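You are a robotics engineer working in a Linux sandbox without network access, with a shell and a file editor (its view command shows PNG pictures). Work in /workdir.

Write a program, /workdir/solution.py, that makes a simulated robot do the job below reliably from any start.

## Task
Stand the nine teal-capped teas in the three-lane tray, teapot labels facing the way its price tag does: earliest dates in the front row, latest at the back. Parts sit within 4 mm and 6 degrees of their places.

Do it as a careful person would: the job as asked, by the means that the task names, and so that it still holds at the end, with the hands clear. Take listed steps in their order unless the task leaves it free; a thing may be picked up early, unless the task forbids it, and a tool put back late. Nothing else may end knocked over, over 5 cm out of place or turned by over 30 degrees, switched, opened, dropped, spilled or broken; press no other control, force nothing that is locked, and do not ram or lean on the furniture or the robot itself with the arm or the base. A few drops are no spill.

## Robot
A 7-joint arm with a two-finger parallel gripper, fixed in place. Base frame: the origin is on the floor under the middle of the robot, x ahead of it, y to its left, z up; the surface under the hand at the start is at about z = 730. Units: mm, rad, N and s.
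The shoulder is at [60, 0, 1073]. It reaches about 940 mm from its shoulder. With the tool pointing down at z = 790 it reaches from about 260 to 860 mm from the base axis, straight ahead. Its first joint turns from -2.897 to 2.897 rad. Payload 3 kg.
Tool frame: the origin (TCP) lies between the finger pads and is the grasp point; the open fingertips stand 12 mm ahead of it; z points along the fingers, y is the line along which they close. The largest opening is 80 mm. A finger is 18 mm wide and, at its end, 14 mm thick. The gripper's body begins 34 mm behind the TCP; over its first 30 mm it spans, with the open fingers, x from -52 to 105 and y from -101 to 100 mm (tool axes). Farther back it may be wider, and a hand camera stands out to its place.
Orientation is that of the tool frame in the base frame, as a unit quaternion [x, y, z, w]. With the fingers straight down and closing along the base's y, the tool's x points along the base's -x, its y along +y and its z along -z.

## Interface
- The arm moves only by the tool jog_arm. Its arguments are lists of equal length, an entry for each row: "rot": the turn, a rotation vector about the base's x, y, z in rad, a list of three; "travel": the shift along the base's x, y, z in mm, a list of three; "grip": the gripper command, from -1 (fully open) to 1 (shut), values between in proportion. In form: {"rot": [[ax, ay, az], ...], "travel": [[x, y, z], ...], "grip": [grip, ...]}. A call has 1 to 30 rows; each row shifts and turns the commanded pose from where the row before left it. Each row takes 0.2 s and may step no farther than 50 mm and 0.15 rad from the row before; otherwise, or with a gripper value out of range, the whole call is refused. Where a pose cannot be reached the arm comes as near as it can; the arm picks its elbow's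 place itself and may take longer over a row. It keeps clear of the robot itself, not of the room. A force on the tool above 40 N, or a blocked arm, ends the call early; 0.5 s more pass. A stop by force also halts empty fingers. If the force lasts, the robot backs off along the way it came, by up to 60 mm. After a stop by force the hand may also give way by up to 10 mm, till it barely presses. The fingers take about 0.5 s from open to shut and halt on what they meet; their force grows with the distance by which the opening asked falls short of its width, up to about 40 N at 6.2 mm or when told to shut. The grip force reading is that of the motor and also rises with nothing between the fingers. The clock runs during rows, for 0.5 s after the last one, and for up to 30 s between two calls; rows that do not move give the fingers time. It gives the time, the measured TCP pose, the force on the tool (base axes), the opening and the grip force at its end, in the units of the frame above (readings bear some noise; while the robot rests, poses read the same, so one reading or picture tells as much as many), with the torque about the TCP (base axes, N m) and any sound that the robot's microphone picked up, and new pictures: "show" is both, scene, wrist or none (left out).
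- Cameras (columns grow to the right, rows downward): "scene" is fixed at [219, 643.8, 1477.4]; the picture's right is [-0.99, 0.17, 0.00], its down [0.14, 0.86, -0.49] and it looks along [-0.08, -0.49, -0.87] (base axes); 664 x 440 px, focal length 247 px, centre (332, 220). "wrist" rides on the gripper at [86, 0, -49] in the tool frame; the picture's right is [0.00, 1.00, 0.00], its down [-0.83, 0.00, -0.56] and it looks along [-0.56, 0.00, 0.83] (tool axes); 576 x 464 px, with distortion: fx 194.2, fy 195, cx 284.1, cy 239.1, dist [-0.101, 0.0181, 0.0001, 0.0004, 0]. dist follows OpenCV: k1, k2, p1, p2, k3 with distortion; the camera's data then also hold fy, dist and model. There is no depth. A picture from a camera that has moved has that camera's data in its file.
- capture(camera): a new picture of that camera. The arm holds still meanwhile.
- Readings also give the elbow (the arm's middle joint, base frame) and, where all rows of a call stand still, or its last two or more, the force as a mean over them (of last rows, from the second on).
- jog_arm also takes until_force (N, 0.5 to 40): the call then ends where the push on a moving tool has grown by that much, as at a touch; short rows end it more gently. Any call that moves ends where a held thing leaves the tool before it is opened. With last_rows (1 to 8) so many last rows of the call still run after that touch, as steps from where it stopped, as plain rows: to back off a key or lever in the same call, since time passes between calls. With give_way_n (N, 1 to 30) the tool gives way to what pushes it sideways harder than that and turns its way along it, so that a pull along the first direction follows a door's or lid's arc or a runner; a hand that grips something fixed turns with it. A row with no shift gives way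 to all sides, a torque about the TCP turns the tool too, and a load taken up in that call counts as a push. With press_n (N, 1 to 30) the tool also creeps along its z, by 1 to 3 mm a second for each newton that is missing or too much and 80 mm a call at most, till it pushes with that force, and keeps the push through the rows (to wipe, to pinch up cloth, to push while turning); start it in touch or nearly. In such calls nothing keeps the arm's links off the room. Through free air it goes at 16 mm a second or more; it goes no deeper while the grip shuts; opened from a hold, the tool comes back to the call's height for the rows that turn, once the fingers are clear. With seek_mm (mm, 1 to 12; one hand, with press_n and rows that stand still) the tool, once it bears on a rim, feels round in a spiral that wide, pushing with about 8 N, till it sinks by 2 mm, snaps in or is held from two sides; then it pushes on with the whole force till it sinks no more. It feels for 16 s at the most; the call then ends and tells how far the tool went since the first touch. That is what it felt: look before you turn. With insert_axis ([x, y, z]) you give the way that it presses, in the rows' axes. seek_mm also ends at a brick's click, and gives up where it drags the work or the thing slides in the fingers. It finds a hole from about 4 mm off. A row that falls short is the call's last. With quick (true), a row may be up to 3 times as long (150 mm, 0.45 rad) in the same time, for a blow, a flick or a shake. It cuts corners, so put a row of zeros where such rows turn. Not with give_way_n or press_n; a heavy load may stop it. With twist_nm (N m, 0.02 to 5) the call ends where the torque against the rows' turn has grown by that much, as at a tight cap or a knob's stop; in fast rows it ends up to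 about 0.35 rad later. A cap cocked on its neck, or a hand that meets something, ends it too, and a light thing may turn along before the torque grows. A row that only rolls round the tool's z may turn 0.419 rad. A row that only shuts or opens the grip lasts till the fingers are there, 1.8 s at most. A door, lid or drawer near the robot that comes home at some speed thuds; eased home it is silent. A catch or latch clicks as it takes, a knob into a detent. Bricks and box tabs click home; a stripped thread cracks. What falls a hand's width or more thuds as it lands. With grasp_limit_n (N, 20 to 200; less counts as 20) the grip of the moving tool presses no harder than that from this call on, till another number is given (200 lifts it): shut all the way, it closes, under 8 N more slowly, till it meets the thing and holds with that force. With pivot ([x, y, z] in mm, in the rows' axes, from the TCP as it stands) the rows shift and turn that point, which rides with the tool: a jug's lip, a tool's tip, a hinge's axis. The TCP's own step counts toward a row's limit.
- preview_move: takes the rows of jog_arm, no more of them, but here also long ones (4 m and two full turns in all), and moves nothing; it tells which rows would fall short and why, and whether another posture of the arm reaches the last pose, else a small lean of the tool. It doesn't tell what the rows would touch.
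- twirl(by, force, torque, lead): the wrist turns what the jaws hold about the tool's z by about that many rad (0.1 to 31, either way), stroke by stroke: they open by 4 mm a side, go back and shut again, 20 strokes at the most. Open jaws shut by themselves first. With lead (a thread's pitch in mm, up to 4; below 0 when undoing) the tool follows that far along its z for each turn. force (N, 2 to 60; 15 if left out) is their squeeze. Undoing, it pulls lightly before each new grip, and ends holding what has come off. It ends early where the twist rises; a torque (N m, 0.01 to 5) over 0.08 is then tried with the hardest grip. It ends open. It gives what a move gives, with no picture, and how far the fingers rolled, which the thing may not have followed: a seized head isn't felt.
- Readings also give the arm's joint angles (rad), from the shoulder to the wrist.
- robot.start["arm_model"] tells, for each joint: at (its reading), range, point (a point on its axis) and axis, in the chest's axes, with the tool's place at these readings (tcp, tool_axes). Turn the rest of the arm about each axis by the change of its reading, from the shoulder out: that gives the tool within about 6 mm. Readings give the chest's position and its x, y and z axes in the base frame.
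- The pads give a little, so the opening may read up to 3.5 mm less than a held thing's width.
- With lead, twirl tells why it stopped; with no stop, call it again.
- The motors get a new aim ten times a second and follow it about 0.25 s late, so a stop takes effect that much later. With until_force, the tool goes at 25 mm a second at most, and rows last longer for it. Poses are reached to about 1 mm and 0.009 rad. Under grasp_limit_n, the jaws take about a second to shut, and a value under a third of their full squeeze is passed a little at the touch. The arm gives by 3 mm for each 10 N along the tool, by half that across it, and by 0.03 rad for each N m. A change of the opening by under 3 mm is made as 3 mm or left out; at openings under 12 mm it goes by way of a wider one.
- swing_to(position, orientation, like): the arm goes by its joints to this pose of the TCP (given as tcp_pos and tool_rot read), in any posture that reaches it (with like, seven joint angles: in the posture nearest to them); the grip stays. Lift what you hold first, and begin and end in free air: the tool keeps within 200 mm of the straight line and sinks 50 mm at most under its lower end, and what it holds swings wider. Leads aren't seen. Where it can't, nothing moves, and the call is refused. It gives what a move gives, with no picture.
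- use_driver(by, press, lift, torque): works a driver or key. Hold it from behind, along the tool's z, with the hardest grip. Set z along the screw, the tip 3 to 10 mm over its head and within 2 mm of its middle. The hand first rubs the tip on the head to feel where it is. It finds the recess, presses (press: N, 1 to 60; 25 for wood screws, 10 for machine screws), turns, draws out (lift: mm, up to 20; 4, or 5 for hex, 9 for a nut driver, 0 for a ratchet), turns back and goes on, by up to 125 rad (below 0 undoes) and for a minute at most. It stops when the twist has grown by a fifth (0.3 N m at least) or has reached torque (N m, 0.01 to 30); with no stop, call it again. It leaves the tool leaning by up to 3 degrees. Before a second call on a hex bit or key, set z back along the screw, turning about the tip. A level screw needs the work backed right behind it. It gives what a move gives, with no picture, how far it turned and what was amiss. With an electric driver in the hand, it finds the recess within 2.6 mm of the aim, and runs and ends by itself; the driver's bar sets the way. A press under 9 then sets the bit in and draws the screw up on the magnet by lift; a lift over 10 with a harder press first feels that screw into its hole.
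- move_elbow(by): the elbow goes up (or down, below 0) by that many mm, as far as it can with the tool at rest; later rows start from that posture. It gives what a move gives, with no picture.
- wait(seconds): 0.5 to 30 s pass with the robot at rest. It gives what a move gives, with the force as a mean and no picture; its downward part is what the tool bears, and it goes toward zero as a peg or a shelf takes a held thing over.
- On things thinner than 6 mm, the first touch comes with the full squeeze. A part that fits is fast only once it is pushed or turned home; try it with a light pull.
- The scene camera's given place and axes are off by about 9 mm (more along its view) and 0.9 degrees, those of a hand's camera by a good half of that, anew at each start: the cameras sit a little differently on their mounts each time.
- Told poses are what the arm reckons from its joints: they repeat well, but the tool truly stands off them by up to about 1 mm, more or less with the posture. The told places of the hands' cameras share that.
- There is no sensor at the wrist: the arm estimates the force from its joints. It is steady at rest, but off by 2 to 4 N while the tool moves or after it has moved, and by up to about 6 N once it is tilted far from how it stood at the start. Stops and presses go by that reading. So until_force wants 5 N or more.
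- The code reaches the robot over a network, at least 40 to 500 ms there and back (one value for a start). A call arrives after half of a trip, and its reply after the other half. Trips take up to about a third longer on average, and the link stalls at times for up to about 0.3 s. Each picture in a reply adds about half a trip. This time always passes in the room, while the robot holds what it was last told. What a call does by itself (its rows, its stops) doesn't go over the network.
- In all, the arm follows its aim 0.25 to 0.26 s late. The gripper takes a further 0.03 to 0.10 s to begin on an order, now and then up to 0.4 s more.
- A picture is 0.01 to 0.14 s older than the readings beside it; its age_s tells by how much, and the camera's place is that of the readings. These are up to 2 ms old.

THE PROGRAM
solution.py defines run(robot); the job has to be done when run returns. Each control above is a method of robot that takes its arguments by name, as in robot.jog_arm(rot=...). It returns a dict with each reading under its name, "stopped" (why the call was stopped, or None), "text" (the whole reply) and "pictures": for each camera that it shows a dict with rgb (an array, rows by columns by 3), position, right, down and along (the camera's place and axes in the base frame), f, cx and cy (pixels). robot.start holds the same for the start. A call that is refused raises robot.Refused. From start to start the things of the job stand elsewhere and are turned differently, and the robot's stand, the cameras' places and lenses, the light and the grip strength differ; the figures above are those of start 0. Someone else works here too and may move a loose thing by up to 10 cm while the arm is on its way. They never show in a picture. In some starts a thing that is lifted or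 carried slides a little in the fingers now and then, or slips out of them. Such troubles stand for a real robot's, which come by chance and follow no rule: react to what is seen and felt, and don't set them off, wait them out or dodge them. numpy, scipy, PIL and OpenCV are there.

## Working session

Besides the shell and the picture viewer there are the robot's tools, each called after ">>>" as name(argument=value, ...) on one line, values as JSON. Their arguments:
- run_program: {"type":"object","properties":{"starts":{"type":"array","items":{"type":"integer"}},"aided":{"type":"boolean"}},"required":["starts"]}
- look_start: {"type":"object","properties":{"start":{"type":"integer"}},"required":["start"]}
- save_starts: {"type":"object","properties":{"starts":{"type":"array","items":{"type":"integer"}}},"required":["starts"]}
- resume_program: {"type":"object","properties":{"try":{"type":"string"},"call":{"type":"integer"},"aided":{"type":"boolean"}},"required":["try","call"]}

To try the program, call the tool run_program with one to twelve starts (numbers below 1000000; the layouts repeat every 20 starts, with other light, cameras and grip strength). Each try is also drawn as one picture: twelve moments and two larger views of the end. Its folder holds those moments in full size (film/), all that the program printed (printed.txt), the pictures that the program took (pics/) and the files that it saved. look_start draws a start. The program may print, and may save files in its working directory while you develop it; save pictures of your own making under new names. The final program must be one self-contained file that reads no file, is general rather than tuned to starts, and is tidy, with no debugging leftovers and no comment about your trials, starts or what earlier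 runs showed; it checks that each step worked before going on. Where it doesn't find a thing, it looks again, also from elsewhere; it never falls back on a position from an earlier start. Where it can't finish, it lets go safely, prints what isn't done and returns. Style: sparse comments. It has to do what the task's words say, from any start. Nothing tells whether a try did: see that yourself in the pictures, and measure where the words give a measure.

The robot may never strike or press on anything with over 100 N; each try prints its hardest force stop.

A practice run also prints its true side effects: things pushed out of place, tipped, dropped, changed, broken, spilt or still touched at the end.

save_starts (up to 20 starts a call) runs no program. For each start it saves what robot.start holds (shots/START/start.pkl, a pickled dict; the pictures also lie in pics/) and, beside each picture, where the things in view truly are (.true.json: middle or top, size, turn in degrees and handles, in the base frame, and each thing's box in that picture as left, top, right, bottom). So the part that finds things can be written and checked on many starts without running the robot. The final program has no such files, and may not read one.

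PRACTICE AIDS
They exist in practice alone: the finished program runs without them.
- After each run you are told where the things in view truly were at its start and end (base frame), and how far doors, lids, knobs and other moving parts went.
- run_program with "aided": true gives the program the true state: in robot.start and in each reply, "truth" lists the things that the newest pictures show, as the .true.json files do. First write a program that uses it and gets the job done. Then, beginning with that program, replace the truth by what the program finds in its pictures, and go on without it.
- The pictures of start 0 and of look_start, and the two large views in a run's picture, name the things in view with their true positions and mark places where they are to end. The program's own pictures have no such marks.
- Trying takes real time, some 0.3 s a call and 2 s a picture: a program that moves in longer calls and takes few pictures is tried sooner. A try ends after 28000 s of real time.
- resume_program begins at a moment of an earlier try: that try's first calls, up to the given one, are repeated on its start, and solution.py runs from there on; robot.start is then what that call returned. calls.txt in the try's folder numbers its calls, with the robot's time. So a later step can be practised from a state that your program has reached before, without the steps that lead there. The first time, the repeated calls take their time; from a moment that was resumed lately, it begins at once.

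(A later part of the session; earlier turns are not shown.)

```bash
cd /workdir && cat parts/c_tray.py parts/d_date.py
```

```text
# ---------------------------------------------------------------- finding the tray

def tray_edges(view, pose, reach, bottles=()):
    across, along = np.eye(3)[:2]
    x, y = (a.ravel() for a in np.meshgrid(RIBS, (-75, -38, 0, 38, 75)))
    grooves = (RIBS + RIB_PITCH / 2).reshape(3, -1)[:, :-1].ravel()
    model = join(*[(xyz(x + side * RIB_PITCH / 4, y, 0), along, side * across) for side in (-1, 1)],
                 (xyz(RIBS, -HALF_LENGTH, 0), across, -along), (xyz(grooves, HALF_LENGTH, 0), across, -along))
    points, eye = model[0], pose.local(view.camera.p)
    rim = points + (eye - points) * WALL_HEIGHT / eye[2]
    in_lane = np.abs(rim[:, 0] - np.round(points[:, 0] / LANE_PITCH) * LANE_PITCH) < LANE_PITCH / 2 - 4
    behind_tag = (rim[:, 1] < -HALF_LENGTH) & (np.abs(rim[:, 0]) < 45)
    seen = in_lane & ~behind_tag & (rim[:, 1] < HALF_LENGTH) & (norm(eye - points) < 400)
    return Edges(view, pose, select(model, seen & view.sees(pose(points), bottles)), view.grey, reach, 6)


def fit_tray(views, start, bottles=()):
    def find_edges(pose, reach):
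        return [tray_edges(view, pose, reach, bottles) for view in views]
    return fit_pose(find_edges, start, np.array([2, 2, 0.5, 0, 0, 0.01]), (2, 2))


def top_view(views, grid, bottles):
    """Fine detail in a level plane, averaged over the views that see it."""
    total, count = 0.0, 0.5
    for view in views:
        grey = view.sample(view.grey, grid)
        seen = cv2.erode(view.sees(grid, bottles).astype(np.float32), np.ones((5, 5)))
        total = total + seen * np.clip(grey / (blur(grey, 4) + 5) - 1, -0.3, 0.3)
        count = count + seen
    return (total / count).astype(np.float32)


def striped_patch(views, centre):
    """Middle and direction of the largest patch of parallel stripes at the height of the tray's floor."""
    step = 1.5
    grid = plane(upright(at_height(centre, TABLE + TRAY_FLOOR)), 540, step)
    tensor = 0
    for view in views:
        grey = view.sample(view.grey, grid)
        ripple = np.clip((blur(grey, 0.7) - blur(grey, 1.8)) / (blur(grey, 6) + 20), -0.08, 0.08)
        slope = cv2.Scharr(ripple, -1, 1, 0) + 1j * cv2.Scharr(ripple, -1, 0, 1)
        tensor = tensor + slope ** 2 * cv2.erode(view.sample(view.free, grid), np.ones((7, 7)))
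    tensor = blur(tensor.real, 45 / step) + 1j * blur(tensor.imag, 45 / step)
    best = np.unravel_index(np.abs(tensor).argmax(), tensor.shape)
    return upright(grid[best], np.angle(tensor[best]) / 2)


def find_tray(views, centre, bottles):
    x, y = np.meshgrid(np.arange(-112, 113), np.arange(-112, 113))

    def lines(places, half_width):
        drawn = (np.abs(x[..., None] - places).min(-1) <= half_width) & (np.abs(y) < HALF_LENGTH)
        return blur(drawn, 0.8) - blur(drawn, 4)

    patch, ribs, walls, matches = striped_patch(views, centre), lines(RIBS, 2), lines(WALLS, 1.5), []
    for twist in np.radians([-2, -1, 0, 1, 2]):
        frame = patch.moved(0, UP * twist)
        grid = plane(frame, 192, 1.0)
        score = cv2.matchTemplate(top_view(views, grid, bottles), ribs, cv2.TM_CCOEFF_NORMED)
        score += cv2.matchTemplate(top_view(views, grid + UP * WALL_HEIGHT, bottles), walls, cv2.TM_CCOEFF_NORMED)
        _, best, _, (column, row) = cv2.minMaxLoc(score)
        matches.append((best, Pose(grid[row + 112, column + 112], frame.R)))
    score, pose = max(matches, key=lambda match: match[0])
    pose, support = fit_tray(views, pose, bottles)
    DEBUG('tray', score, support)
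    return pose if score > 0.4 and support > 0.5 else None


def shows_tag(view, tray):
    face = xyz(*np.meshgrid(np.arange(-30, 31, 6), -HALF_LENGTH - 11, np.arange(12, 33, 4)))
    return (view.sample(view.red, tray(face)) > 0.25).mean() > 0.4


def calibrate(views, mount, tray=None):
    """How the hand camera truly sits: the offset under which all views agree on the caps and the tray."""
    groups = [group for group in group_sightings(views, 14 if tray else 36) if len(group) > 2]
    things = [upright(np.median([p.p for _, p in group], 0)) for group in groups]
    edges = [[cap_edges(view, pose, 2) for view, pose in group] for group in groups]
    if tray:
        edges.append([tray_edges(view, fit_tray([view], tray, things)[0], 2, things) for view in views])
        things.append(upright(at_height(tray.p, TABLE + TRAY_FLOOR), tray.yaw))
    first = 6 + 4 * len(things)
    spread = np.r_[4, 4, 7, [0.01] * 3, [20, 20, 20, 0.05] * len(things), ([0.25] * 3 + [0.0007] * 3) * len(views)]
    if tray:
        spread[first - 2] = 0.5

    def errors(x):
        value = x * spread
        for view, wobble in zip(views, value[first:].reshape(-1, 6)):
            view.set_mount(value[:6] + wobble)
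        poses = [thing.moved(v[:3], UP * v[3]) for thing, v in zip(things, value[6:first].reshape(-1, 4))]
        return np.concatenate([0.5 * soften(e.errors(pose) / scale) for pose, own in zip(poses, edges) for e in own] + [x])

    x = np.r_[mount, np.zeros(len(spread) - 6)] / spread
    for scale in (2, 1) if tray else (10, 2):
        x = least_squares(errors, x, ftol=1e-4, max_nfev=15).x
    DEBUG('calib', (x * spread)[:6], 'wobble', np.abs((x * spread)[first:].reshape(-1, 6)).max(0), len(groups))
    for view in views:
        view.set_mount((x * spread)[:6])
    return (x * spread)[:6]


# ---------------------------------------------------------------- reading dates

# Strokes of a bold sans-serif type in hundredths of an em: advance width, then polylines.
GLYPHS = {
    " ": "28",
    "0": "56|28 64 18 61 12 50 11 34 12 19 18 8 28 4 38 8 43 19 45 34 43 50 38 61 28 64",
    "1": "56|11 53 27 63 30 63 30 5|12 5 48 5",
    "2": "56|11 53 17 62 28 64 39 61 44 50 39 38 17 18 10 6 46 5",
    "3": "56|11 55 17 62 28 64 39 61 43 52 39 41 25 35 40 31 45 20 41 8 28 4 15 7 10 15",
    "4": "56|39 5 39 63 35 63 7 20 50 19",
    "5": "56|44 63 15 63 13 36 22 39 32 40 42 35 46 23 41 9 28 4 16 7 11 14",
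    "6": "56|43 58 38 63 29 64 18 60 12 48 11 32 13 16 19 7 29 4 40 8 45 22 41 35 31 39 20 36 12 28",
    "7": "56|9 63 45 63 44 58 31 37 25 21 23 5",
    "8": "56|28 36 16 41 12 51 17 62 28 65 39 62 43 51 39 41 28 36 15 31 10 19 15 7 28 4 41 7 46 19 41 31 28 36",
    "9": "56|12 12 17 6 26 4 38 9 43 20 45 36 42 53 37 62 27 65 15 60 10 46 14 33 24 29 35 31 43 40",
    "A": "72|10 5 33 63 39 63 62 5|18 23 54 23",
    "B": "72|14 35 48 35 58 30 61 19 57 9 45 5 14 5 14 63 43 63 54 60 57 51 53 41 44 36",
    "C": "72|61 53 53 61 39 64 24 61 14 50 11 35 14 19 24 8 39 5 53 8 62 18",
    "D": "72|14 5 14 63 36 63 50 59 59 48 61 35 59 21 50 10 37 5 14 5",
    "E": "67|56 63 14 63 14 5 58 5|14 35 53 35",
    "F": "61|52 63 14 63 14 5|14 31 51 31",
    "G": "78|62 54 54 61 40 64 24 61 14 50 11 35 14 19 24 8 40 5 54 7 65 14 65 31 44 31",
    "J": "56|26 63 41 63 41 20 37 8 26 4 15 7 9 15",
    "L": "61|14 63 14 5 54 5",
    "M": "83|13 5 13 63 20 63 42 5 63 63 70 63 70 5",
    "N": "72|13 5 13 63 19 63 53 5 59 5 59 63",
    "O": "78|39 64 24 61 14 50 11 35 14 19 24 8 39 5 54 8 64 19 67 35 64 50 54 61 39 64",
    "P": "67|14 5 14 63 39 63 52 59 56 47 52 35 39 30 14 30",
    "R": "72|14 5 14 63 43 63 55 59 59 48 55 36 42 32 14 32|43 30 60 5",
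    "S": "67|53 56 46 63 33 65 19 62 13 51 19 41 33 36 49 31 56 20 50 8 34 4 18 7 11 15",
    "T": "61|6 63 55 63|31 63 31 5",
    "U": "72|13 63 13 25 16 13 24 6 36 5 48 6 56 13 59 25 59 63",
    "V": "67|10 63 31 5 36 5 57 63",
    "X": "67|13 63 55 5|54 63 12 5",
    "Y": "67|12 63 33 31 55 63|33 31 33 5",
}
MONTHS = "JAN FEB MAR APR MAY JUN JUL AUG SEP OCT NOV DEC".split()
DATE_Z, EM, GRAIN = 47.1, 6.15, 0.25
# Year, month and day: the texts that may stand there, and their middle along the label in mm.
FIELDS = [([str(year) for year in range(24, 34)], 18.8), (MONTHS, 6.8), ([f"{day:02d}" for day in range(1, 32)], -4.8)]


def on_back_label(along, up):
    return ring(np.pi + np.asarray(along) / RADIUS, RADIUS, DATE_Z + np.asarray(up))


@lru_cache(maxsize=None)
def ink(text):
    fine = 4
    width, height = round((4.2 * len(text) + 9) / GRAIN), round(14 / GRAIN)
    image = np.zeros((height * fine, width * fine), np.uint8)
    scale = EM / 100 / GRAIN * fine
    glyphs = [GLYPHS[letter].split("|") for letter in text]
    advances = [int(glyph[0]) - 9 * (text[i:i + 2] == "AY") for i, glyph in enumerate(glyphs)]
    left = -sum(advances) / 2
    for glyph, advance in zip(glyphs, advances):
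        for stroke in glyph[1:]:
            points = (np.array(stroke.split(), float).reshape(-1, 2) + [left, -34]) * [scale, -scale]
            points += np.array(image.shape[::-1]) / 2
            cv2.polylines(image, [points.astype(np.int32)], False, 255, round(12 * scale))
        left += advance
    return cv2.resize(image.astype(np.float32) / 255, (width, height), interpolation=cv2.INTER_AREA)


def field_evidence(view, pose, texts, middle, others):
    """Log-likelihood of each text at one place of the date line; zeros where nothing is legible."""
    half = 2.4 * len(texts[0]) + 0.3 * (len(texts[0]) - 3)
    ends = on_back_label(middle + np.array([-half, half]), np.array([[-3], [3]]))
    pixels = view.project(pose(on_back_label(middle + np.array([0, 1, 0]), [0, 0, -1])))
    jacobian = (pixels[1:] - pixels[0]).T
    if not view.sees(pose(ends), others).all() or np.linalg.det(jacobian) < 0.5:
        return np.zeros(len(texts))
    grid = np.meshgrid(middle + np.arange(-half - 2, half + 2, GRAIN), np.arange(4.7, -4.7, -GRAIN))
    strips = []
    for slope in (-0.06, 0, 0.06):
        points = pose(on_back_label(grid[0], grid[1] + slope * (grid[0] - middle)))
        grey = view.sample(view.grey, points, cv2.INTER_LANCZOS4)
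        light = np.polyval(np.polyfit(grid[0][0], grey.mean(0), 1), grid[0][0])
        strips.append((1 - grey / np.maximum(light, 1)).astype(np.float32))
    ticks = np.arange(-14, 15) * GRAIN
    spread = norm(np.stack(np.meshgrid(ticks, ticks), -1) @ jacobian.T)
    size = (round(2 * half / GRAIN), round(5.8 / GRAIN))
    matches = []
    for sharpness in (0.6, 0.85, 1.15, 1.5):
        kernel = np.exp(-0.5 * (spread / sharpness) ** 2)
        drawn = [cv2.filter2D(ink(text), -1, kernel) for text in texts]
        drawn = [cv2.getRectSubPix(d, size, ((d.shape[1] - 1) / 2, (d.shape[0] - 1) / 2)) for d in drawn]
        matches.append([max(cv2.matchTemplate(s, d, cv2.TM_CCOEFF_NORMED).max() for s in strips) for d in drawn])
    match = np.clip(max(matches, key=max), 0, 1)
    DEBUG('field', [(texts[i], round(float(match[i]), 3)) for i in np.argsort(-match)[:3]], np.round(np.linalg.svd(jacobian)[1], 2), np.argmax(np.max(matches, 1)))
    if match.max() < 0.7:
        return np.zeros(len(texts))
    misfit = np.log(1.03 - match ** 2)
    return 6 * min(np.linalg.svd(jacobian)[1][1], 2.0) ** 2 * (misfit.min() - misfit)


def date_evidence(view, pose, others):
    return [field_evidence(view, pose, texts, middle, others) for texts, middle in FIELDS]


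def pooled(*evidences):
    return [sum(parts) for parts in zip(*evidences)]


def margins(evidence):
    return np.array([np.diff(np.sort(scores))[-1] for scores in evidence])


def decide_field(scores):
    """The index of the text on each bottle; readings that hardly differ count as the same."""
    def fit(group):
        return scores[group].sum(0).max()

    groups = [[i] for i in range(len(scores))]
    while len(groups) > 1:
        loss, a, b = min((fit(a) + fit(b) - fit(a + b), a, b) for a, b in combinations(groups, 2))
        if loss > 3:
            break
        groups = [group for group in groups if group not in (a, b)] + [a + b]
    return [int(scores[group].sum(0).argmax()) for i in range(len(scores)) for group in groups if i in group]


def decide_dates(evidences):
    return list(zip(*(decide_field(np.array(scores)) for scores in zip(*evidences))))


def date_text(date):
    return " ".join(texts[i] for (texts, _), i in zip(FIELDS[::-1], date[::-1]))
```

```bash
cd /workdir && cat parts/e_plan.py parts/f_arm.py; cat dev/hook.py dev/drop.py dev/lib.py dev/ev.py
```

```text
# ---------------------------------------------------------------- planning

SHOULDER = np.array([60.0, 0.0, 1073.0])
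DOWN = np.diag([-1.0, 1.0, -1.0])
CASE_RIM, CLUTTER_TOP, OVER_CAPS = TABLE + 26, TABLE + 62, TABLE + 175
CARRY_FOOT, HOVER, SURVEY = TABLE + 55, TABLE + 235, TABLE + 275
GRASP_Z, OPENING = 139.0, 58.0
ROLL_MIDDLE, ROLL_RANGE = np.pi / 4, 2.7
HAND = np.array(
    [(x, y, -54, 20) for x in (-28, -7, 14) for y in range(-84, 85, 24)]
    + [(0, y, -85, 32) for y in (-70, -35, 35, 70)] + [(0, 0, z, 56) for z in (-110, -160, -210)]
    + [(93, y, -57, 23) for y in (-13, 13)] + [(65, 0, -78, 18)], float)


def tool_axes(yaw, pitch=0.0):
    """Fingers down and the camera looking along yaw; a positive pitch raises its gaze."""
    return turn(UP * yaw) @ turn([0, -pitch, 0]) @ DOWN


def lean_and_yaw(R):
    lean = swing(-UP, R[:, 2])
    return lean, heading(-(turn(-lean) @ R)[:, 0])


def bearing(point):
    return heading(point - SHOULDER)


def wrist_roll(tool):
    """How far the last joint stands from the middle of its range."""
    return wrap(lean_and_yaw(tool.R)[1] - bearing(tool.p) - ROLL_MIDDLE)


def stretch(tool):
    flange = tool.p - 207 * tool.axis - SHOULDER
    return norm(flange - 88 * unit(flange - tool.axis * (flange @ tool.axis)))


def reachable(tool):
    return stretch(tool) < 714 and norm(tool.p[:2]) > 315 and abs(wrist_roll(tool)) < ROLL_RANGE


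def within_reach(tool):
    outward = ring(bearing(tool.p))
    for _ in range(150):
        if stretch(tool) < 714 and norm(tool.p[:2]) > 315:
            break
        tool = tool.moved(outward * (4 if norm(tool.p[:2]) < 400 else -4))
    return tool


def hand_balls(opening):
    fingers = [(0, side * (opening / 2 + y), z, r) for side in (-1, 1) for y, z, r in ((7, 4, 9), (10, -8, 11), (18, -25, 17))]
    return np.vstack([fingers, HAND])


def lowest_height(places, R, bottles, margin, opening=80.0, ground=CLUTTER_TOP):
    """How low the TCP may sink straight down at each place before the hand nears a bottle or other things."""
    balls = hand_balls(opening)
    offsets = balls[:, :3] @ R.T
    centres, radii = hull_of(bottles)
    shifted = (centres[None] - offsets[:, None]).reshape(-1, 3)
    reach = (radii[None] + balls[:, 3:] + margin).ravel()
    overlap = reach ** 2 - ((places[:, None, :2] - shifted[:, :2]) ** 2).sum(-1)
    needed = np.where(overlap > 0, shifted[:, 2] + np.sqrt(np.abs(overlap)), 0)
    return needed.max(1, initial=ground + margin + (balls[:, 3] - offsets[:, 2]).max())


def open_ground(points):
    """Half-planes of the space that is known to be free of walls: round these points and toward the robot."""
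    outline = np.vstack([p + ring(np.arange(12) * np.pi / 6, 135) for p in [*points, np.zeros(3)]])
    corners = cv2.convexHull(outline[:, :2].astype(np.float32))[:, 0]
    normals = unit(np.roll(corners, -1, 0) - corners)[:, ::-1] * [1, -1]
    return normals, (normals * corners).sum(1)


def stays_inside(places, R, ground):
    normals, limits = ground
    extent = ((HAND[:, :3] @ R.T)[:, :2] @ normals.T + HAND[:, 3:]).max(0)
    return (places[..., :2] @ normals.T + extent < limits).all(-1)


def date_views(pose, others, model):
    """Tool poses from which to read a bottle, with the pixels per mm that each gives on year, month and day."""
    camera = model.tool.inverse() @ model.camera
    ends = np.array([middle + side * 2.2 * len(texts[0]) for texts, middle in FIELDS for side in (-1, 1)])
    marks = pose(on_back_label(ends[:, None] + [0, 1, 0], [0, 0, -1]))
    sides, distances = np.meshgrid(np.radians(np.arange(-36, 69, 8)), (75, 85, 97, 112, 130, 155))
    eyes = pose(ring(np.pi + sides.ravel(), distances.ravel()))
    near = [pose] + [other for other in others if apart(other.p, pose.p) < 400]
    ground = open_ground([b.p for b in [pose] + others])
    usable = cv2.erode(model.free, np.ones((41, 41)))
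    tools, qualities = [], []
    for yaw, pitch in product(np.radians(np.arange(0, 360, 15)), (0.0, 0.3)):
        R = tool_axes(yaw, pitch)
        places = eyes - R @ camera.p
        places[:, 2] = lowest_height(places, R, near, 10)
        for place in places[stays_inside(places, R, ground)]:
            tool = Pose(place, R)
            eye = tool @ camera
            pixels = model.pixel(eye.local(marks))
            jacobians = pixels[:, 1:] - pixels[:, :1]
            quality = np.linalg.svd(jacobians, compute_uv=False)[:, 1]
            quality *= (np.linalg.det(jacobians) > 0) * pick(usable, pixels[:, 0])
            if quality[2:4].min() > 0.7 and reachable(tool) and reachable(Pose(at_height(place, HOVER), R)):
                tools.append(tool)
                qualities.append((quality * ~hidden(marks[:, 0], eye.p, near[1:])).reshape(3, 2).min(1))
    return tools, np.reshape(qualities, (-1, 3))


def finger_room(tool, bottles):
    balls = hand_balls(OPENING)
    return clearance((tool(balls[:, :3]), balls[:, 3]), hull_of(bottles))


def in_the_way(other, pose, grasp):
    """Whether another bottle hinders the hand from coming straight down on, or with, a bottle in this pose."""
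    tool = pose @ grasp
    return lowest_height(tool.p[None], tool.R, [other], 5, 80, 0)[0] > tool.p[2]


def hinders(other, pose, grasp):
    return apart(other.p, pose.p) < 320 and (gap_between([pose], [other]) < -2 or in_the_way(other, pose, grasp))


def headroom(tool, tray):
    """How far the hand's body stays above the tray, the cases and the things behind them."""
    x, y, z = tray.local(tool(HAND[:, :3])).T
    over_tray = (np.abs(x) < WALLS[-1] + 20) & (np.abs(y) < HALF_LENGTH + 30)
    below = np.select([y > 140, over_tray], [CLUTTER_TOP, tray.p[2] + WALL_HEIGHT], CASE_RIM)
    return (tray.p[2] + z - HAND[:, 3] - below).min()


def fingers_meet_walls(tool, opening, tray):
    tips = [(x, side * (opening / 2 + y), 12) for x in (-9, 9) for side in (-1, 1) for y in (-8, 0, 7, 14)]
    x, y, z = tray.local(tool(tips)).T
    on_wall = (np.abs(x[:, None] - WALLS).min(1) < 5) | (np.abs(y) > HALF_LENGTH - 3)
    return (on_wall & (z < WALL_HEIGHT) & (np.abs(x) < WALLS[-1] + 5) & (np.abs(y) < HALF_LENGTH + 10)).any()


def fallen_grasps(pose):
    """Grasps from above on a fallen bottle: by the cap, to stand it up, or by the body, to shift it."""
    down = heading(-pose.R[2])
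    for pitch in (0.0, 0.3, 0.6, 0.8, 1.0, 1.15, 1.3):
        yield Pose(UP * GRASP_Z - ring(down, 2 * np.sin(pitch)), tool_axes(down, pitch))
    for z, flip in product((65, 45, 85), (0, np.pi)):
        yield Pose(UP * z - ring(down, 4), tool_axes(down, np.pi / 2) @ turn(UP * flip))


def by_cap(grasp):
    return grasp.p[2] > LABEL_TOP


def awkwardness(tool):
    """A leaning hand suits the arm best when it points across the line from the shoulder."""
    outward = tool.axis @ ring(bearing(tool.p))
    return abs(outward - 0.2) + 0.3 * abs(wrist_roll(tool)) + 50 * (not reachable(tool))


def choose_grasp(start, goal, others):
    """The tool's pose in the bottle's frame that suits both ends of a move."""
    def merit(grasp):
        ends = start @ grasp, goal @ grasp
        roll = max(abs(wrist_roll(tool)) for tool in ends)
        return min(10, *(finger_room(tool, others) for tool in ends)) - roll - 100 * (roll > ROLL_RANGE - 0.15)

    return max((Pose(UP * GRASP_Z, tool_axes(yaw)) for yaw in np.radians(np.arange(0, 360, 5))), key=merit)


def stand_off(place, others):
    """The place, eased away from close neighbours."""
    for other in others:
        place = place + ring(heading(place - other.p), np.clip(2 * RADIUS + 7 - apart(place, other.p), 0, 6))
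    return place


def low_route(start, goal, others, tray):
    """Corners of the shortest way between the other bottles, over the strip of cases and tray; None if shut in."""
    clear = 2 * RADIUS + 11
    posts = np.reshape([other(UP * z)[:2] for other in others for z in (25, 75, 125)], (-1, 2))
    around = (np.unique(posts.round(), axis=0)[:, None] + ring(np.arange(12) * np.pi / 6, clear + 6)[:, :2]).reshape(-1, 2)
    around = around[np.abs((around - tray.p[:2]) @ tray.R[:2, 1]) < 110]
    nodes = np.vstack([start[:2], goal[:2], around])
    spans, offsets = nodes - nodes[:, None], posts - nodes[:, None]
    share = np.clip(np.einsum("abi,api->abp", spans, offsets) / (norm(spans)[..., None] ** 2 + 1e-9), 0, 1)
    passing = norm(offsets[:, None] - share[..., None] * spans[:, :, None])
    allowed = np.full(offsets.shape[:2], clear)
    allowed[:2] = np.minimum(clear, norm(offsets[:2]) - 0.1)
    free = (passing >= np.minimum(allowed, allowed[:, None])).all(-1)
    lengths, onward = dijkstra((norm(spans) + 10) * free, indices=1, return_predecessors=True)
    if lengths[0] > apart(start, goal) + 200:
        return None
    way = [onward[0]]
    while way[-1] != 1:
        way.append(onward[way[-1]])
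    return list(nodes[way[:-1]])


def rows_between(start, goal, via, step):
    """Poses from start to goal, easing in and out, that turn the wrist the way its range allows."""
    (lean, yaw), goal_lean = lean_and_yaw(start.R), lean_and_yaw(goal.R)[0]
    twist = wrap(bearing(goal.p) - bearing(start.p)) + wrist_roll(goal) - wrist_roll(start)
    corners = np.array([start.p, *via, goal.p])
    covered = np.r_[0, np.cumsum(norm(np.diff(corners, axis=0)) + 1e-9)]
    count = int(np.ceil(max(covered[-1] / step, (abs(twist) + norm(goal_lean - lean)) / 0.14)))
    shares = np.cumsum([0.3, 0.7] + [1] * (count - 2) + [0.7, 0.3] if count > 1 else [0.5, 0.5]) / count
    return [Pose(np.array([np.interp(s * covered[-1], covered, c) for c in corners.T]),
                 turn(lean + s * (goal_lean - lean)) @ tool_axes(yaw + s * twist)) for s in shares]


# ---------------------------------------------------------------- the arm

class Disturbed(Exception):
    """A step did not go as planned: the scene has to be looked at anew."""


class Arm:
    def __init__(self, robot):
        self.robot, self.state, self.grip = robot, robot.start, -1.0
        self.aim = self.tool

    @property
    def tool(self):
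        return Pose(np.array(self.state["tcp_pos"], float), Rotation.from_quat(self.state["tool_rot"]).as_matrix())

    @property
    def opening(self):
        return self.state["opening"]

    @property
    def holding(self):
        return self.grip == 1 and self.opening > CAP_R

    def set_opening(self, opening):
        self.grip = float(1 - opening / 40)
        self.state = self.robot.jog_arm(rot=[[0, 0, 0]] * 2, travel=[[0, 0, 0]] * 2, grip=[self.grip] * 2)

    def rows(self, path):
        steps = list(zip(path, path[1:]))
        return dict(rot=[rotvec(b.R @ a.R.T).tolist() for a, b in steps],
                    travel=[(b.p - a.p).tolist() for a, b in steps], grip=[self.grip] * len(steps))

    def can_pass(self, *goals):
        path = [self.aim]
        for goal in goals:
            path += rows_between(path[-1], goal, (), 30.0)[::-5][::-1]
        try:
            return "would fall short" not in self.robot.preview_move(**self.rows(path))["text"]
        except self.robot.Refused:
            return False

    def glide(self, goal, via=(), step=30.0, **limits):
        """Move in straight lines; tells whether the tool arrived."""
        path = [self.aim] + rows_between(self.aim, goal, via, step) + [goal]
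        for first in range(0, len(path) - 1, 30):
            part = path[first:first + 31]
            self.state, self.aim = self.robot.jog_arm(**self.rows(part), **limits), part[-1]
            DEBUG('glide', self.aim.p.round(1), (self.tool.p - self.aim.p).round(1), rotvec(self.tool.R @ self.aim.R.T).round(3))
            if self.state["stopped"] or norm(self.tool.p - self.aim.p) > 6 or not matches(self.tool, self.aim, 6, 3):
                self.aim = self.tool
                return False
        return True

    def move(self, goal, via=(), step=30.0, **limits):
        if not self.glide(goal, via, step, **limits):
            raise Disturbed(self.state["stopped"] or "a place is out of reach")

    def rise(self):
        """Go straight up till the hand is over the caps, and take out a strong lean."""
        depth = (HAND[:, 3] - HAND[:, :3] @ self.aim.R[2]).max()
        height = max(HOVER, OVER_CAPS + depth)
        if self.tool.p[2] < height - 3:
            self.glide(raised_to(self.aim, height), step=20.0)
        lean, yaw = lean_and_yaw(self.aim.R)
        if norm(lean) > 0.45 and self.tool.p[2] > height - 15:
            self.glide(within_reach(Pose(self.aim.p, tool_axes(yaw))))

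    def travel(self, goal):
        """Take the empty hand over everything to a pose at hovering height or above, with the elbow up."""
        self.rise()
        posture = [bearing(goal.p), 0.1, 0.0, 2.2, 0.0, 0.8, -wrist_roll(goal) - ROLL_MIDDLE]
        try:
            self.state = self.robot.swing_to(position=goal.p.tolist(), like=[float(q) for q in posture],
                                             orientation=Rotation.from_matrix(goal.R).as_quat().tolist())
        except self.robot.Refused:
            return self.move(goal, step=45.0)
        self.aim = goal if not self.state["stopped"] and norm(self.tool.p - goal.p) < 10 else self.tool
        if self.state["stopped"]:
            raise Disturbed(self.state["stopped"])
        self.move(goal)




import pickle, time
np.set_printoptions(suppress=True, precision=4, linewidth=250)
_log = open('log.txt', 'w'); _S = {'n': 0, 'truth': [], 'old': {}}
def _truth_poses():
    return [(np.array(t['centre']), t) for t in _S['truth'] if t['name'] == 'teal-capped tea bottle']
def _fmt(x):
    if isinstance(x, list) and x and isinstance(x[0], Pose):
        out = []
        for p in x:
            c = p(UP * 73); T = _truth_poses(); s = f'<{c.round(1)} yaw {np.degrees(wrap(p.yaw + np.pi / 2)):.1f} tilt {np.degrees(np.arccos(min(1, p.axis[2]))):.1f}'
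            if T:
                tc, t = min(T, key=lambda t: norm(t[0] - c)); s += f' ERR {(c - tc).round(1)} {np.degrees(wrap(p.yaw + np.pi / 2 - np.radians(t["yaw"]))):.1f} t{t["tilt"]}'
            out.append(s + '>')
        return '\n      '.join(out)
    if isinstance(x, Pose): return f'<{x.p.round(1)} {np.degrees(x.yaw):.2f}>'
    if isinstance(x, float): return f'{x:.2f}'
    return str(x)
def DEBUG(*a):
    print('  #', *map(_fmt, a), file=_log, flush=True)
class _Spy:
    def __init__(s, r): s._r = r; s.start = r.start; s.Refused = r.Refused; s.last = r.start; s.k = 0
    def __getattr__(s, name):
        def call(**k):
            s.k += 1
            try: r = getattr(s._r, name)(**k)
            except s.Refused as e:
                print(s.k, name, 'REFUSED', e, file=_log, flush=True); raise
            if name == 'capture':
                _S['n'] += 1; _S['truth'] = r.get('truth', [])
                pickle.dump((s.last, r), open(f'{_S["n"]:03d}{k["camera"][0]}.pkl', 'wb'))
                news = []
                for t in _S['truth']:
                    if 'centre' not in t or 'cap' in t['name'].split(): continue
                    old = _S['old'].setdefault(t['name'], [])
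                    if not any(norm(np.array(t['centre']) - o) < 4 for o in old):
                        old.append(np.array(t['centre'])); news.append((t['name'], t['centre'], t.get('yaw'), t.get('tilt')))
                print(s.k, 'PIC', _S['n'], k['camera'], news if _S['n'] > 11 else '', f'cpu {time.process_time():.0f}', file=_log, flush=True)
            elif 'tcp_pos' in r:
                s.last = r
                print(s.k, name, r['clock'], r['tcp_pos'], np.round(r['joint angles'], 2), r['contact_force'], r['opening'], (r['stopped'] or '')[:70], file=_log, flush=True)
            return r
        return call
_run = run
def run(robot):
    _run(_Spy(robot))


# test harness: lets go of bottles at random moments of the carry; dates are taken from the truth
DROP_P, DROP_MAX = 0.45, 3
ROUNDS = 16
_base = _Spy.__getattr__
def _jog(s, **k):
    if not hasattr(s, 'rng') or callable(s.rng):
        s.rng = np.random.default_rng(int(abs(s.start['pictures']['wrist']['rgb'].sum())) + SEED); s.drops = 0
    T = np.array(k['travel'])
    caller = [f.function for f in __import__('inspect').stack(0)[1:5]]
    if k['grip'][0] == 1 and norm(T[:, :2].sum(0)) > 80 and caller[2] == 'carry' and caller[3] == 'fill_tray' and s.drops < DROP_MAX and s.rng.random() < DROP_P:
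        s.drops += 1; n = int(s.rng.uniform(.2, .9) * len(T))
        k = dict(rot=k['rot'][:n + 2], travel=k['travel'][:n + 2], grip=([1] * n + [-.4] * 2)[:len(T)])
        _base(s, 'jog_arm')(**k)
        r = dict(_base(s, 'jog_arm')(rot=[[0, 0, 0]], travel=[[0, 0, 0]], grip=[1]))
        r['stopped'] = 'DROP'
        return r
    return _base(s, 'jog_arm')(**k)
_Spy.jog_arm = _jog
def _read(self, bottle):
    T = _truth_poses()
    if len(T) != 9:
        self.look_from(at_height(self.tray([0, -150, 0]), 1100), self.tray.yaw + np.pi / 2); T = _truth_poses()
    i = np.argmin([apart(t[0], bottle.pose.p) for t in T]); m = [7, 2, 4, 4, 7, 2, 7, 2, 4][i]
    DEBUG('fake read', i)
    for e, k in zip(bottle.evidence, (3, m, m)): e[k] = 20
Job.read = _read
SEED = 0
import glob,pickle,time,sys,numpy as np
np.set_printoptions(suppress=True,precision=4,linewidth=200)
def DEBUG(*a): print('   #',*a)
for f in sorted(glob.glob('/workdir/parts/*.py')): exec(compile(open(f).read(),f,'exec'))
def loadv(f,mount=np.zeros(6)):
    st,r=pickle.load(open(f,'rb'))
    v=View(r['pictures']['wrist'],mount,Pose(np.array(st['tcp_pos']),Rotation.from_quat(st['tool_rot']).as_matrix()),st['opening'])
    v.rgb=r['pictures']['wrist']['rgb'];v.truth=r.get('truth',[]);v.st=st;v.name=f
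    v.B=[upright([*t['centre'][:2],t['foot_top_z'][0]],np.radians(t['yaw']-90)) for t in v.truth if t['name']=='teal-capped tea bottle']
    return v
def draw(v,edges=(),pts=(),k=2):
    im=cv2.resize(v.rgb*(0.5+0.5*v.free[...,None]),None,fx=k,fy=k,interpolation=cv2.INTER_CUBIC).clip(0,255).astype(np.uint8)
    def dot(u,c): cv2.circle(im,tuple(np.round((u+.5)*k-.5).astype(int).tolist()),1,c,-1)
    for e,pose in edges:
        for u,r in zip(e.pixels,e.errors(pose)): dot(u,(255,255,0) if abs(r)<1.2 else (255,0,0))
    for p in pts:
        for u in v.project(np.reshape(p,(-1,3))): dot(u,(255,0,255))
    return im
def save(ims,cols,name='dev/m.png'):
    ims=list(ims)
    while len(ims)%cols: ims.append(ims[0]*0)
    cv2.imwrite(name,np.vstack([np.hstack(ims[i:i+cols]) for i in range(0,len(ims),cols)])[:,:,::-1])
import re
def mount_of(D): return np.array(re.findall(r'calib \[(.*?)\]',open(D+'/log.txt').read())[-1].split(),float)
def lv(D,n): return loadv(f'{D}/{int(n):03d}w.pkl',mount_of(D))
import sys,re,glob,pickle,numpy as np
for D in sorted(sum([glob.glob(a) for a in sys.argv[1:]],[])):
    L=open(D+'/log.txt').read()
    fs=sorted(glob.glob(D+'/*w.pkl'))
    T=None;out=''
    for f in fs[::-1][:40]:
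        tr=pickle.load(open(f,'rb'))[1].get('truth',[])
        if f==fs[-1]: B=[t for t in tr if t['name']=='teal-capped tea bottle']
        T=[t for t in tr if t['name']=='three-lane tray']
        if T: break
    if T:
        T=T[0];a=np.radians(T['yaw']);ex=np.array([np.cos(a),np.sin(a)]);ey=np.array([-ex[1],ex[0]]);c=np.array(T['centre'][:2])+3.8*ey
        P=np.array([[(b['centre'][:2]-c)@ex,(b['centre'][:2]-c)@ey] for b in B]);S=np.round(P/[65,60.5])
        out=f"n={len(B)} rows={''.join('FMB'[int(np.clip(r,-1,1))+1] for r in S[:,1])} maxpos={np.linalg.norm(P-np.clip(S,-1,1)*[65,60.5],axis=1).max():.1f} maxyaw={max(abs((b['yaw']-T['yaw']+180)%360-180) for b in B)} tilt={max(b['tilt'] for b in B)}"
    A=re.findall(r'assign (\[.*?\])',L)
    print(D,out,'pics',len(fs),'touch',L.count('# touch'),'high',L.count('route None'),'cpu',re.findall(r'cpu (\d+)',L)[-1],sorted(set(eval(A[-1]))) if A else None)
    for m in re.finditer(r'TROUBLE.*|.*REFUSED.*',L): print('    after pic',re.findall(r'PIC (\d+)',L[:m.start()])[-1:],m.group()[:150])
```

View /workdir/start0/pics/000_scene.png

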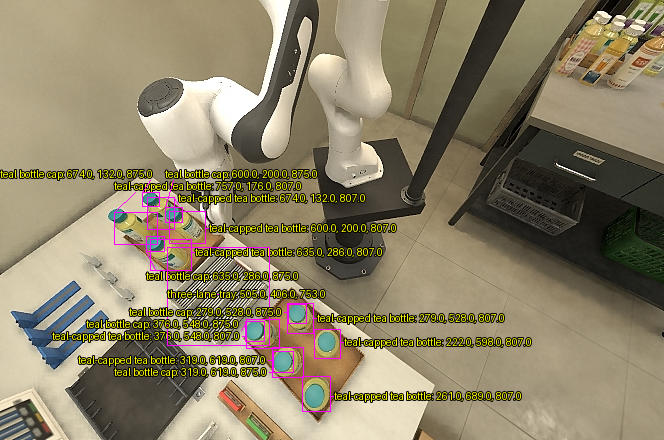

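```bash
cd /workdir && cat dev/t9.py dev/t8.py; grep -n "PIC\|TROUBLE" runs/009_start25/log.txt | sed -n 55,110p | cut -c1-260
```

```text
exec(open('dev/lib.py').read())
ims=[]
for n in (44,46):
    v=lv('runs/008_start4',n);b=min(v.B,key=lambda b:apart(b.p,v.tool.p))
    b=upright(v.tool.p-UP*139,b.yaw)
    e=[cap_edges(v,b,5)]+label_edges(v,b,5)
    ims.append(draw(v,[(x,b) for x in e],k=3)[450:1392,450:1250])
save(ims,2)
exec(open('dev/lib.py').read())
import re
D=sys.argv[1]
m=np.array(re.findall(r'calib \[(.*?)\]',open(D+'/log.txt').read())[-1].split(),float)
ims=[]
for n in sys.argv[2:]:
    v=loadv(f'{D}/{int(n):03d}w.pkl',m)
    ims.append(draw(v,pts=[b(on_back_label(np.array([-10,0,7,14,23]),0)) for b in v.B if apart(b.p,v.camera.p)<170],k=1))
save(ims,min(3,len(ims)))
388:179 PIC 53 wrist [('teal-capped tea bottle', [427.0, 258.0, 857.0], -11.0, 1)] cpu 47
394:182 PIC 54 wrist [('teal-capped tea bottle', [430.0, 259.0, 812.0], -11.0, 0)] cpu 47
401:185 PIC 55 wrist [] cpu 47
413:192 PIC 56 wrist [('front stop', [870.0, 134.0, 756.0], -45.0, 0)] cpu 47
417:195 PIC 57 wrist [] cpu 47
421:198 PIC 58 wrist [] cpu 47
425:201 PIC 59 wrist [] cpu 47
429:204 PIC 60 wrist [] cpu 47
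433:207 PIC 61 wrist [] cpu 47
437:210 PIC 62 wrist [('tag rack', [368.0, 629.0, 739.0], -45.0, 0)] cpu 48
441:213 PIC 63 wrist [] cpu 48
445:216 PIC 64 wrist [] cpu 48
474:221 PIC 65 wrist [] cpu 51
481:225 PIC 66 wrist [] cpu 51
487:  # TROUBLE DROP
497:234 PIC 67 wrist [('teal-capped tea bottle', [683.0, 281.0, 758.0], 99.0, 90)] cpu 51
501:237 PIC 68 wrist [] cpu 51
505:240 PIC 69 wrist [] cpu 51
509:243 PIC 70 wrist [] cpu 51
513:246 PIC 71 wrist [] cpu 51
517:249 PIC 72 wrist [] cpu 51
521:252 PIC 73 wrist [] cpu 51
525:255 PIC 74 wrist [] cpu 51
529:258 PIC 75 wrist [] cpu 51
538:259 PIC 76 scene [] cpu 54
542:262 PIC 77 wrist [] cpu 54
546:265 PIC 78 wrist [] cpu 54
550:268 PIC 79 wrist [] cpu 54
572:271 PIC 80 wrist [] cpu 61
576:274 PIC 81 wrist [] cpu 61
580:277 PIC 82 wrist [] cpu 61
602:280 PIC 83 wrist [] cpu 69
606:283 PIC 84 wrist [] cpu 69
610:286 PIC 85 wrist [] cpu 69
646:289 PIC 86 wrist [('front stop', [801.0, 254.0, 736.0], -108.0, 99)] cpu 82
650:292 PIC 87 wrist [] cpu 82
654:295 PIC 88 wrist [] cpu 82
681:300 PIC 89 wrist [] cpu 88
688:304 PIC 90 wrist [('teal-capped tea bottle', [264.0, 556.0, 858.0], 34.0, 0)] cpu 88
693:306 PIC 91 wrist [('teal-capped tea bottle', [469.0, 391.0, 858.0], 34.0, 0)] cpu 88
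699:309 PIC 92 wrist [('teal-capped tea bottle', [470.0, 391.0, 812.0], 35.0, 0)] cpu 88
705:312 PIC 93 wrist [] cpu 88
715:318 PIC 94 wrist [] cpu 88
722:322 PIC 95 wrist [('teal-capped tea bottle', [203.0, 477.0, 858.0], 135.0, 0)] cpu 88
727:324 PIC 96 wrist [('teal-capped tea bottle', [383.0, 306.0, 859.0], 134.0, 1)] cpu 88
733:327 PIC 97 wrist [('teal-capped tea bottle', [384.0, 306.0, 812.0], 134.0, 0)] cpu 89
739:330 PIC 98 wrist [] cpu 89
749:336 PIC 99 wrist [('shelf divider', [410.0, 778.0, 760.0], -45.0, 0)] cpu 89
756:  # TROUBLE stopped in row 6: the held thing left the tool; the commanded pose is now the measured one
764:345 PIC 100 wrist [] cpu 89
768:348 PIC 101 wrist [] cpu 89
772:351 PIC 102 wrist [] cpu 89
776:354 PIC 103 wrist [] cpu 89
780:357 PIC 104 wrist [] cpu 89
784:360 PIC 105 wrist [] cpu 89
788:363 PIC 106 wrist [] cpu 89
```

```bash
cd /workdir && sed -n 474,500p runs/009_start25/log.txt | cut -c1-220; python dev/t8.py runs/009_start25 66 67 70 77 78 86; ls runs/009_start25 | head -20; ls runs/009_start25/film
```

```text
221 PIC 65 wrist [] cpu 51
  # confirm <[562.6 299.9 812.2] yaw -25.2 tilt 0.0 ERR [ 0.6 -0.1  0.2] -0.2 t0> 0.94 [0.  0.1 0.2] 0.60
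222 jog_arm 506.1 [562.4, 299.5, 878.3] [ 0.52  0.38  0.01  2.09 -0.    0.67 -1.03] [1.1, -1.2, -0.1] 58.0 
  # glide [562.6 299.9 878.2] [-0.2 -0.4  0.1] [ 0.004  0.001 -0.005]
223 jog_arm 508.1 [562.5, 299.5, 878.4] [ 0.52  0.38  0.02  2.09 -0.    0.67 -1.03] [1.4, -0.6, 0.5] 39.6 
224 jog_arm 510.4 [563.1, 299.6, 923.5] [ 0.52  0.3   0.02  2.08 -0.    0.76 -1.03] [1.1, -2.1, -2.8] 39.6 
  # glide [562.6 299.9 924. ] [ 0.5 -0.3 -0.5] [0.004 0.001 0.003]
225 PIC 66 wrist [] cpu 51
  # in_hand <[563.1 300.1 857.4] yaw -24.8 tilt 0.1 ERR [1.1 0.1 0.4] 0.2 t0> 0.92 [-0.4  0.1  0.1] [ 0.2  0.2 -0.2]
  # route []
226 jog_arm 512.8 [497.3, 304.1, 923.3] [ 0.58  0.17  0.02  2.28 -0.    0.69 -0.7 ] [2.2, -0.9, 1.3] 55.8 
227 jog_arm 514.1 [497.7, 304.2, 923.6] [ 0.58  0.17  0.02  2.28 -0.    0.7  -0.7 ] [2.2, -0.8, 1.1] 40.0 
  # glide [476.2 305.6 924.1] [21.5 -1.4 -0.5] [-0.001 -0.005  0.088]
  # TROUBLE DROP
228 jog_arm 515.6 [498.1, 304.4, 923.7] [ 0.58  0.17  0.02  2.27 -0.    0.7  -0.7 ] [0.1, -1.3, 0.8] 40.0 stopped in row 4: the force on the tool changed by as much as was aske
  # glide [497.7 304.2 809.9] [  0.4   0.2 113.8] [0.    0.003 0.002]
229 jog_arm 517.1 [498.3, 304.3, 923.7] [ 0.58  0.17  0.02  2.27 -0.    0.7  -0.7 ] [0.6, -1.5, -0.2] 58.0 
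230 jog_arm 519.2 [497.9, 303.6, 964.5] [ 0.58  0.09  0.03  2.25  0.    0.8  -0.7 ] [1.2, -1.5, 0.4] 58.0 
  # glide [498.1 304.4 965. ] [-0.2 -0.8 -0.5] [0. 0. 0.]
231 jog_arm 520.8 [498.0, 303.7, 964.4] [ 0.58  0.09  0.03  2.25  0.    0.8  -0.7 ] [1.2, -1.4, 0.4] 79.9 
232 swing_to 524.6 [672.8, 38.0, 1004.6] [0.03 0.27 0.   1.88 0.11 1.01 1.31] [1.2, -2.3, 1.6] 79.9 
233 jog_arm 526.1 [672.8, 38.3, 1004.8] [0.03 0.27 0.01 1.88 0.11 1.01 1.31] [1.3, -2.4, 1.5] 79.9 
  # glide [ 673.    38.6 1005. ] [-0.2 -0.3 -0.2] [0.001 0.001 0.002]
234 PIC 67 wrist [('teal-capped tea bottle', [683.0, 281.0, 758.0], 99.0, 90)] cpu 51
235 swing_to 530.5 [673.6, 38.9, 1004.8] [ 0.12  0.3  -0.05  1.82 -0.06  1.09 -0.66] [1.6, -0.5, 1.6] 79.9 
236 jog_arm 532.0 [673.5, 38.8, 1004.7] [ 0.12  0.3  -0.05  1.82 -0.05  1.09 -0.66] [1.3, -0.7, 1.6] 79.9 
  # glide [ 673.    38.6 1005. ] [ 0.5  0.2 -0.3] [ 0.001 -0.     0.   ]
001s.pkl
002w.pkl
003w.pkl
004w.pkl
005w.pkl
006w.pkl
007w.pkl
008w.pkl
009w.pkl
010w.pkl
011w.pkl
012w.pkl
013w.pkl
014w.pkl
015w.pkl
016w.pkl
017w.pkl
018w.pkl
019w.pkl
020w.pkl
00_0s.png
01_47s.png
02_109s.png
03_191s.png
04_300s.png
05_488s.png
06_764s.png
07_936s.png
08_1103s.png
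09_1319s.png
10_1625s.png
11_1914s.png
```

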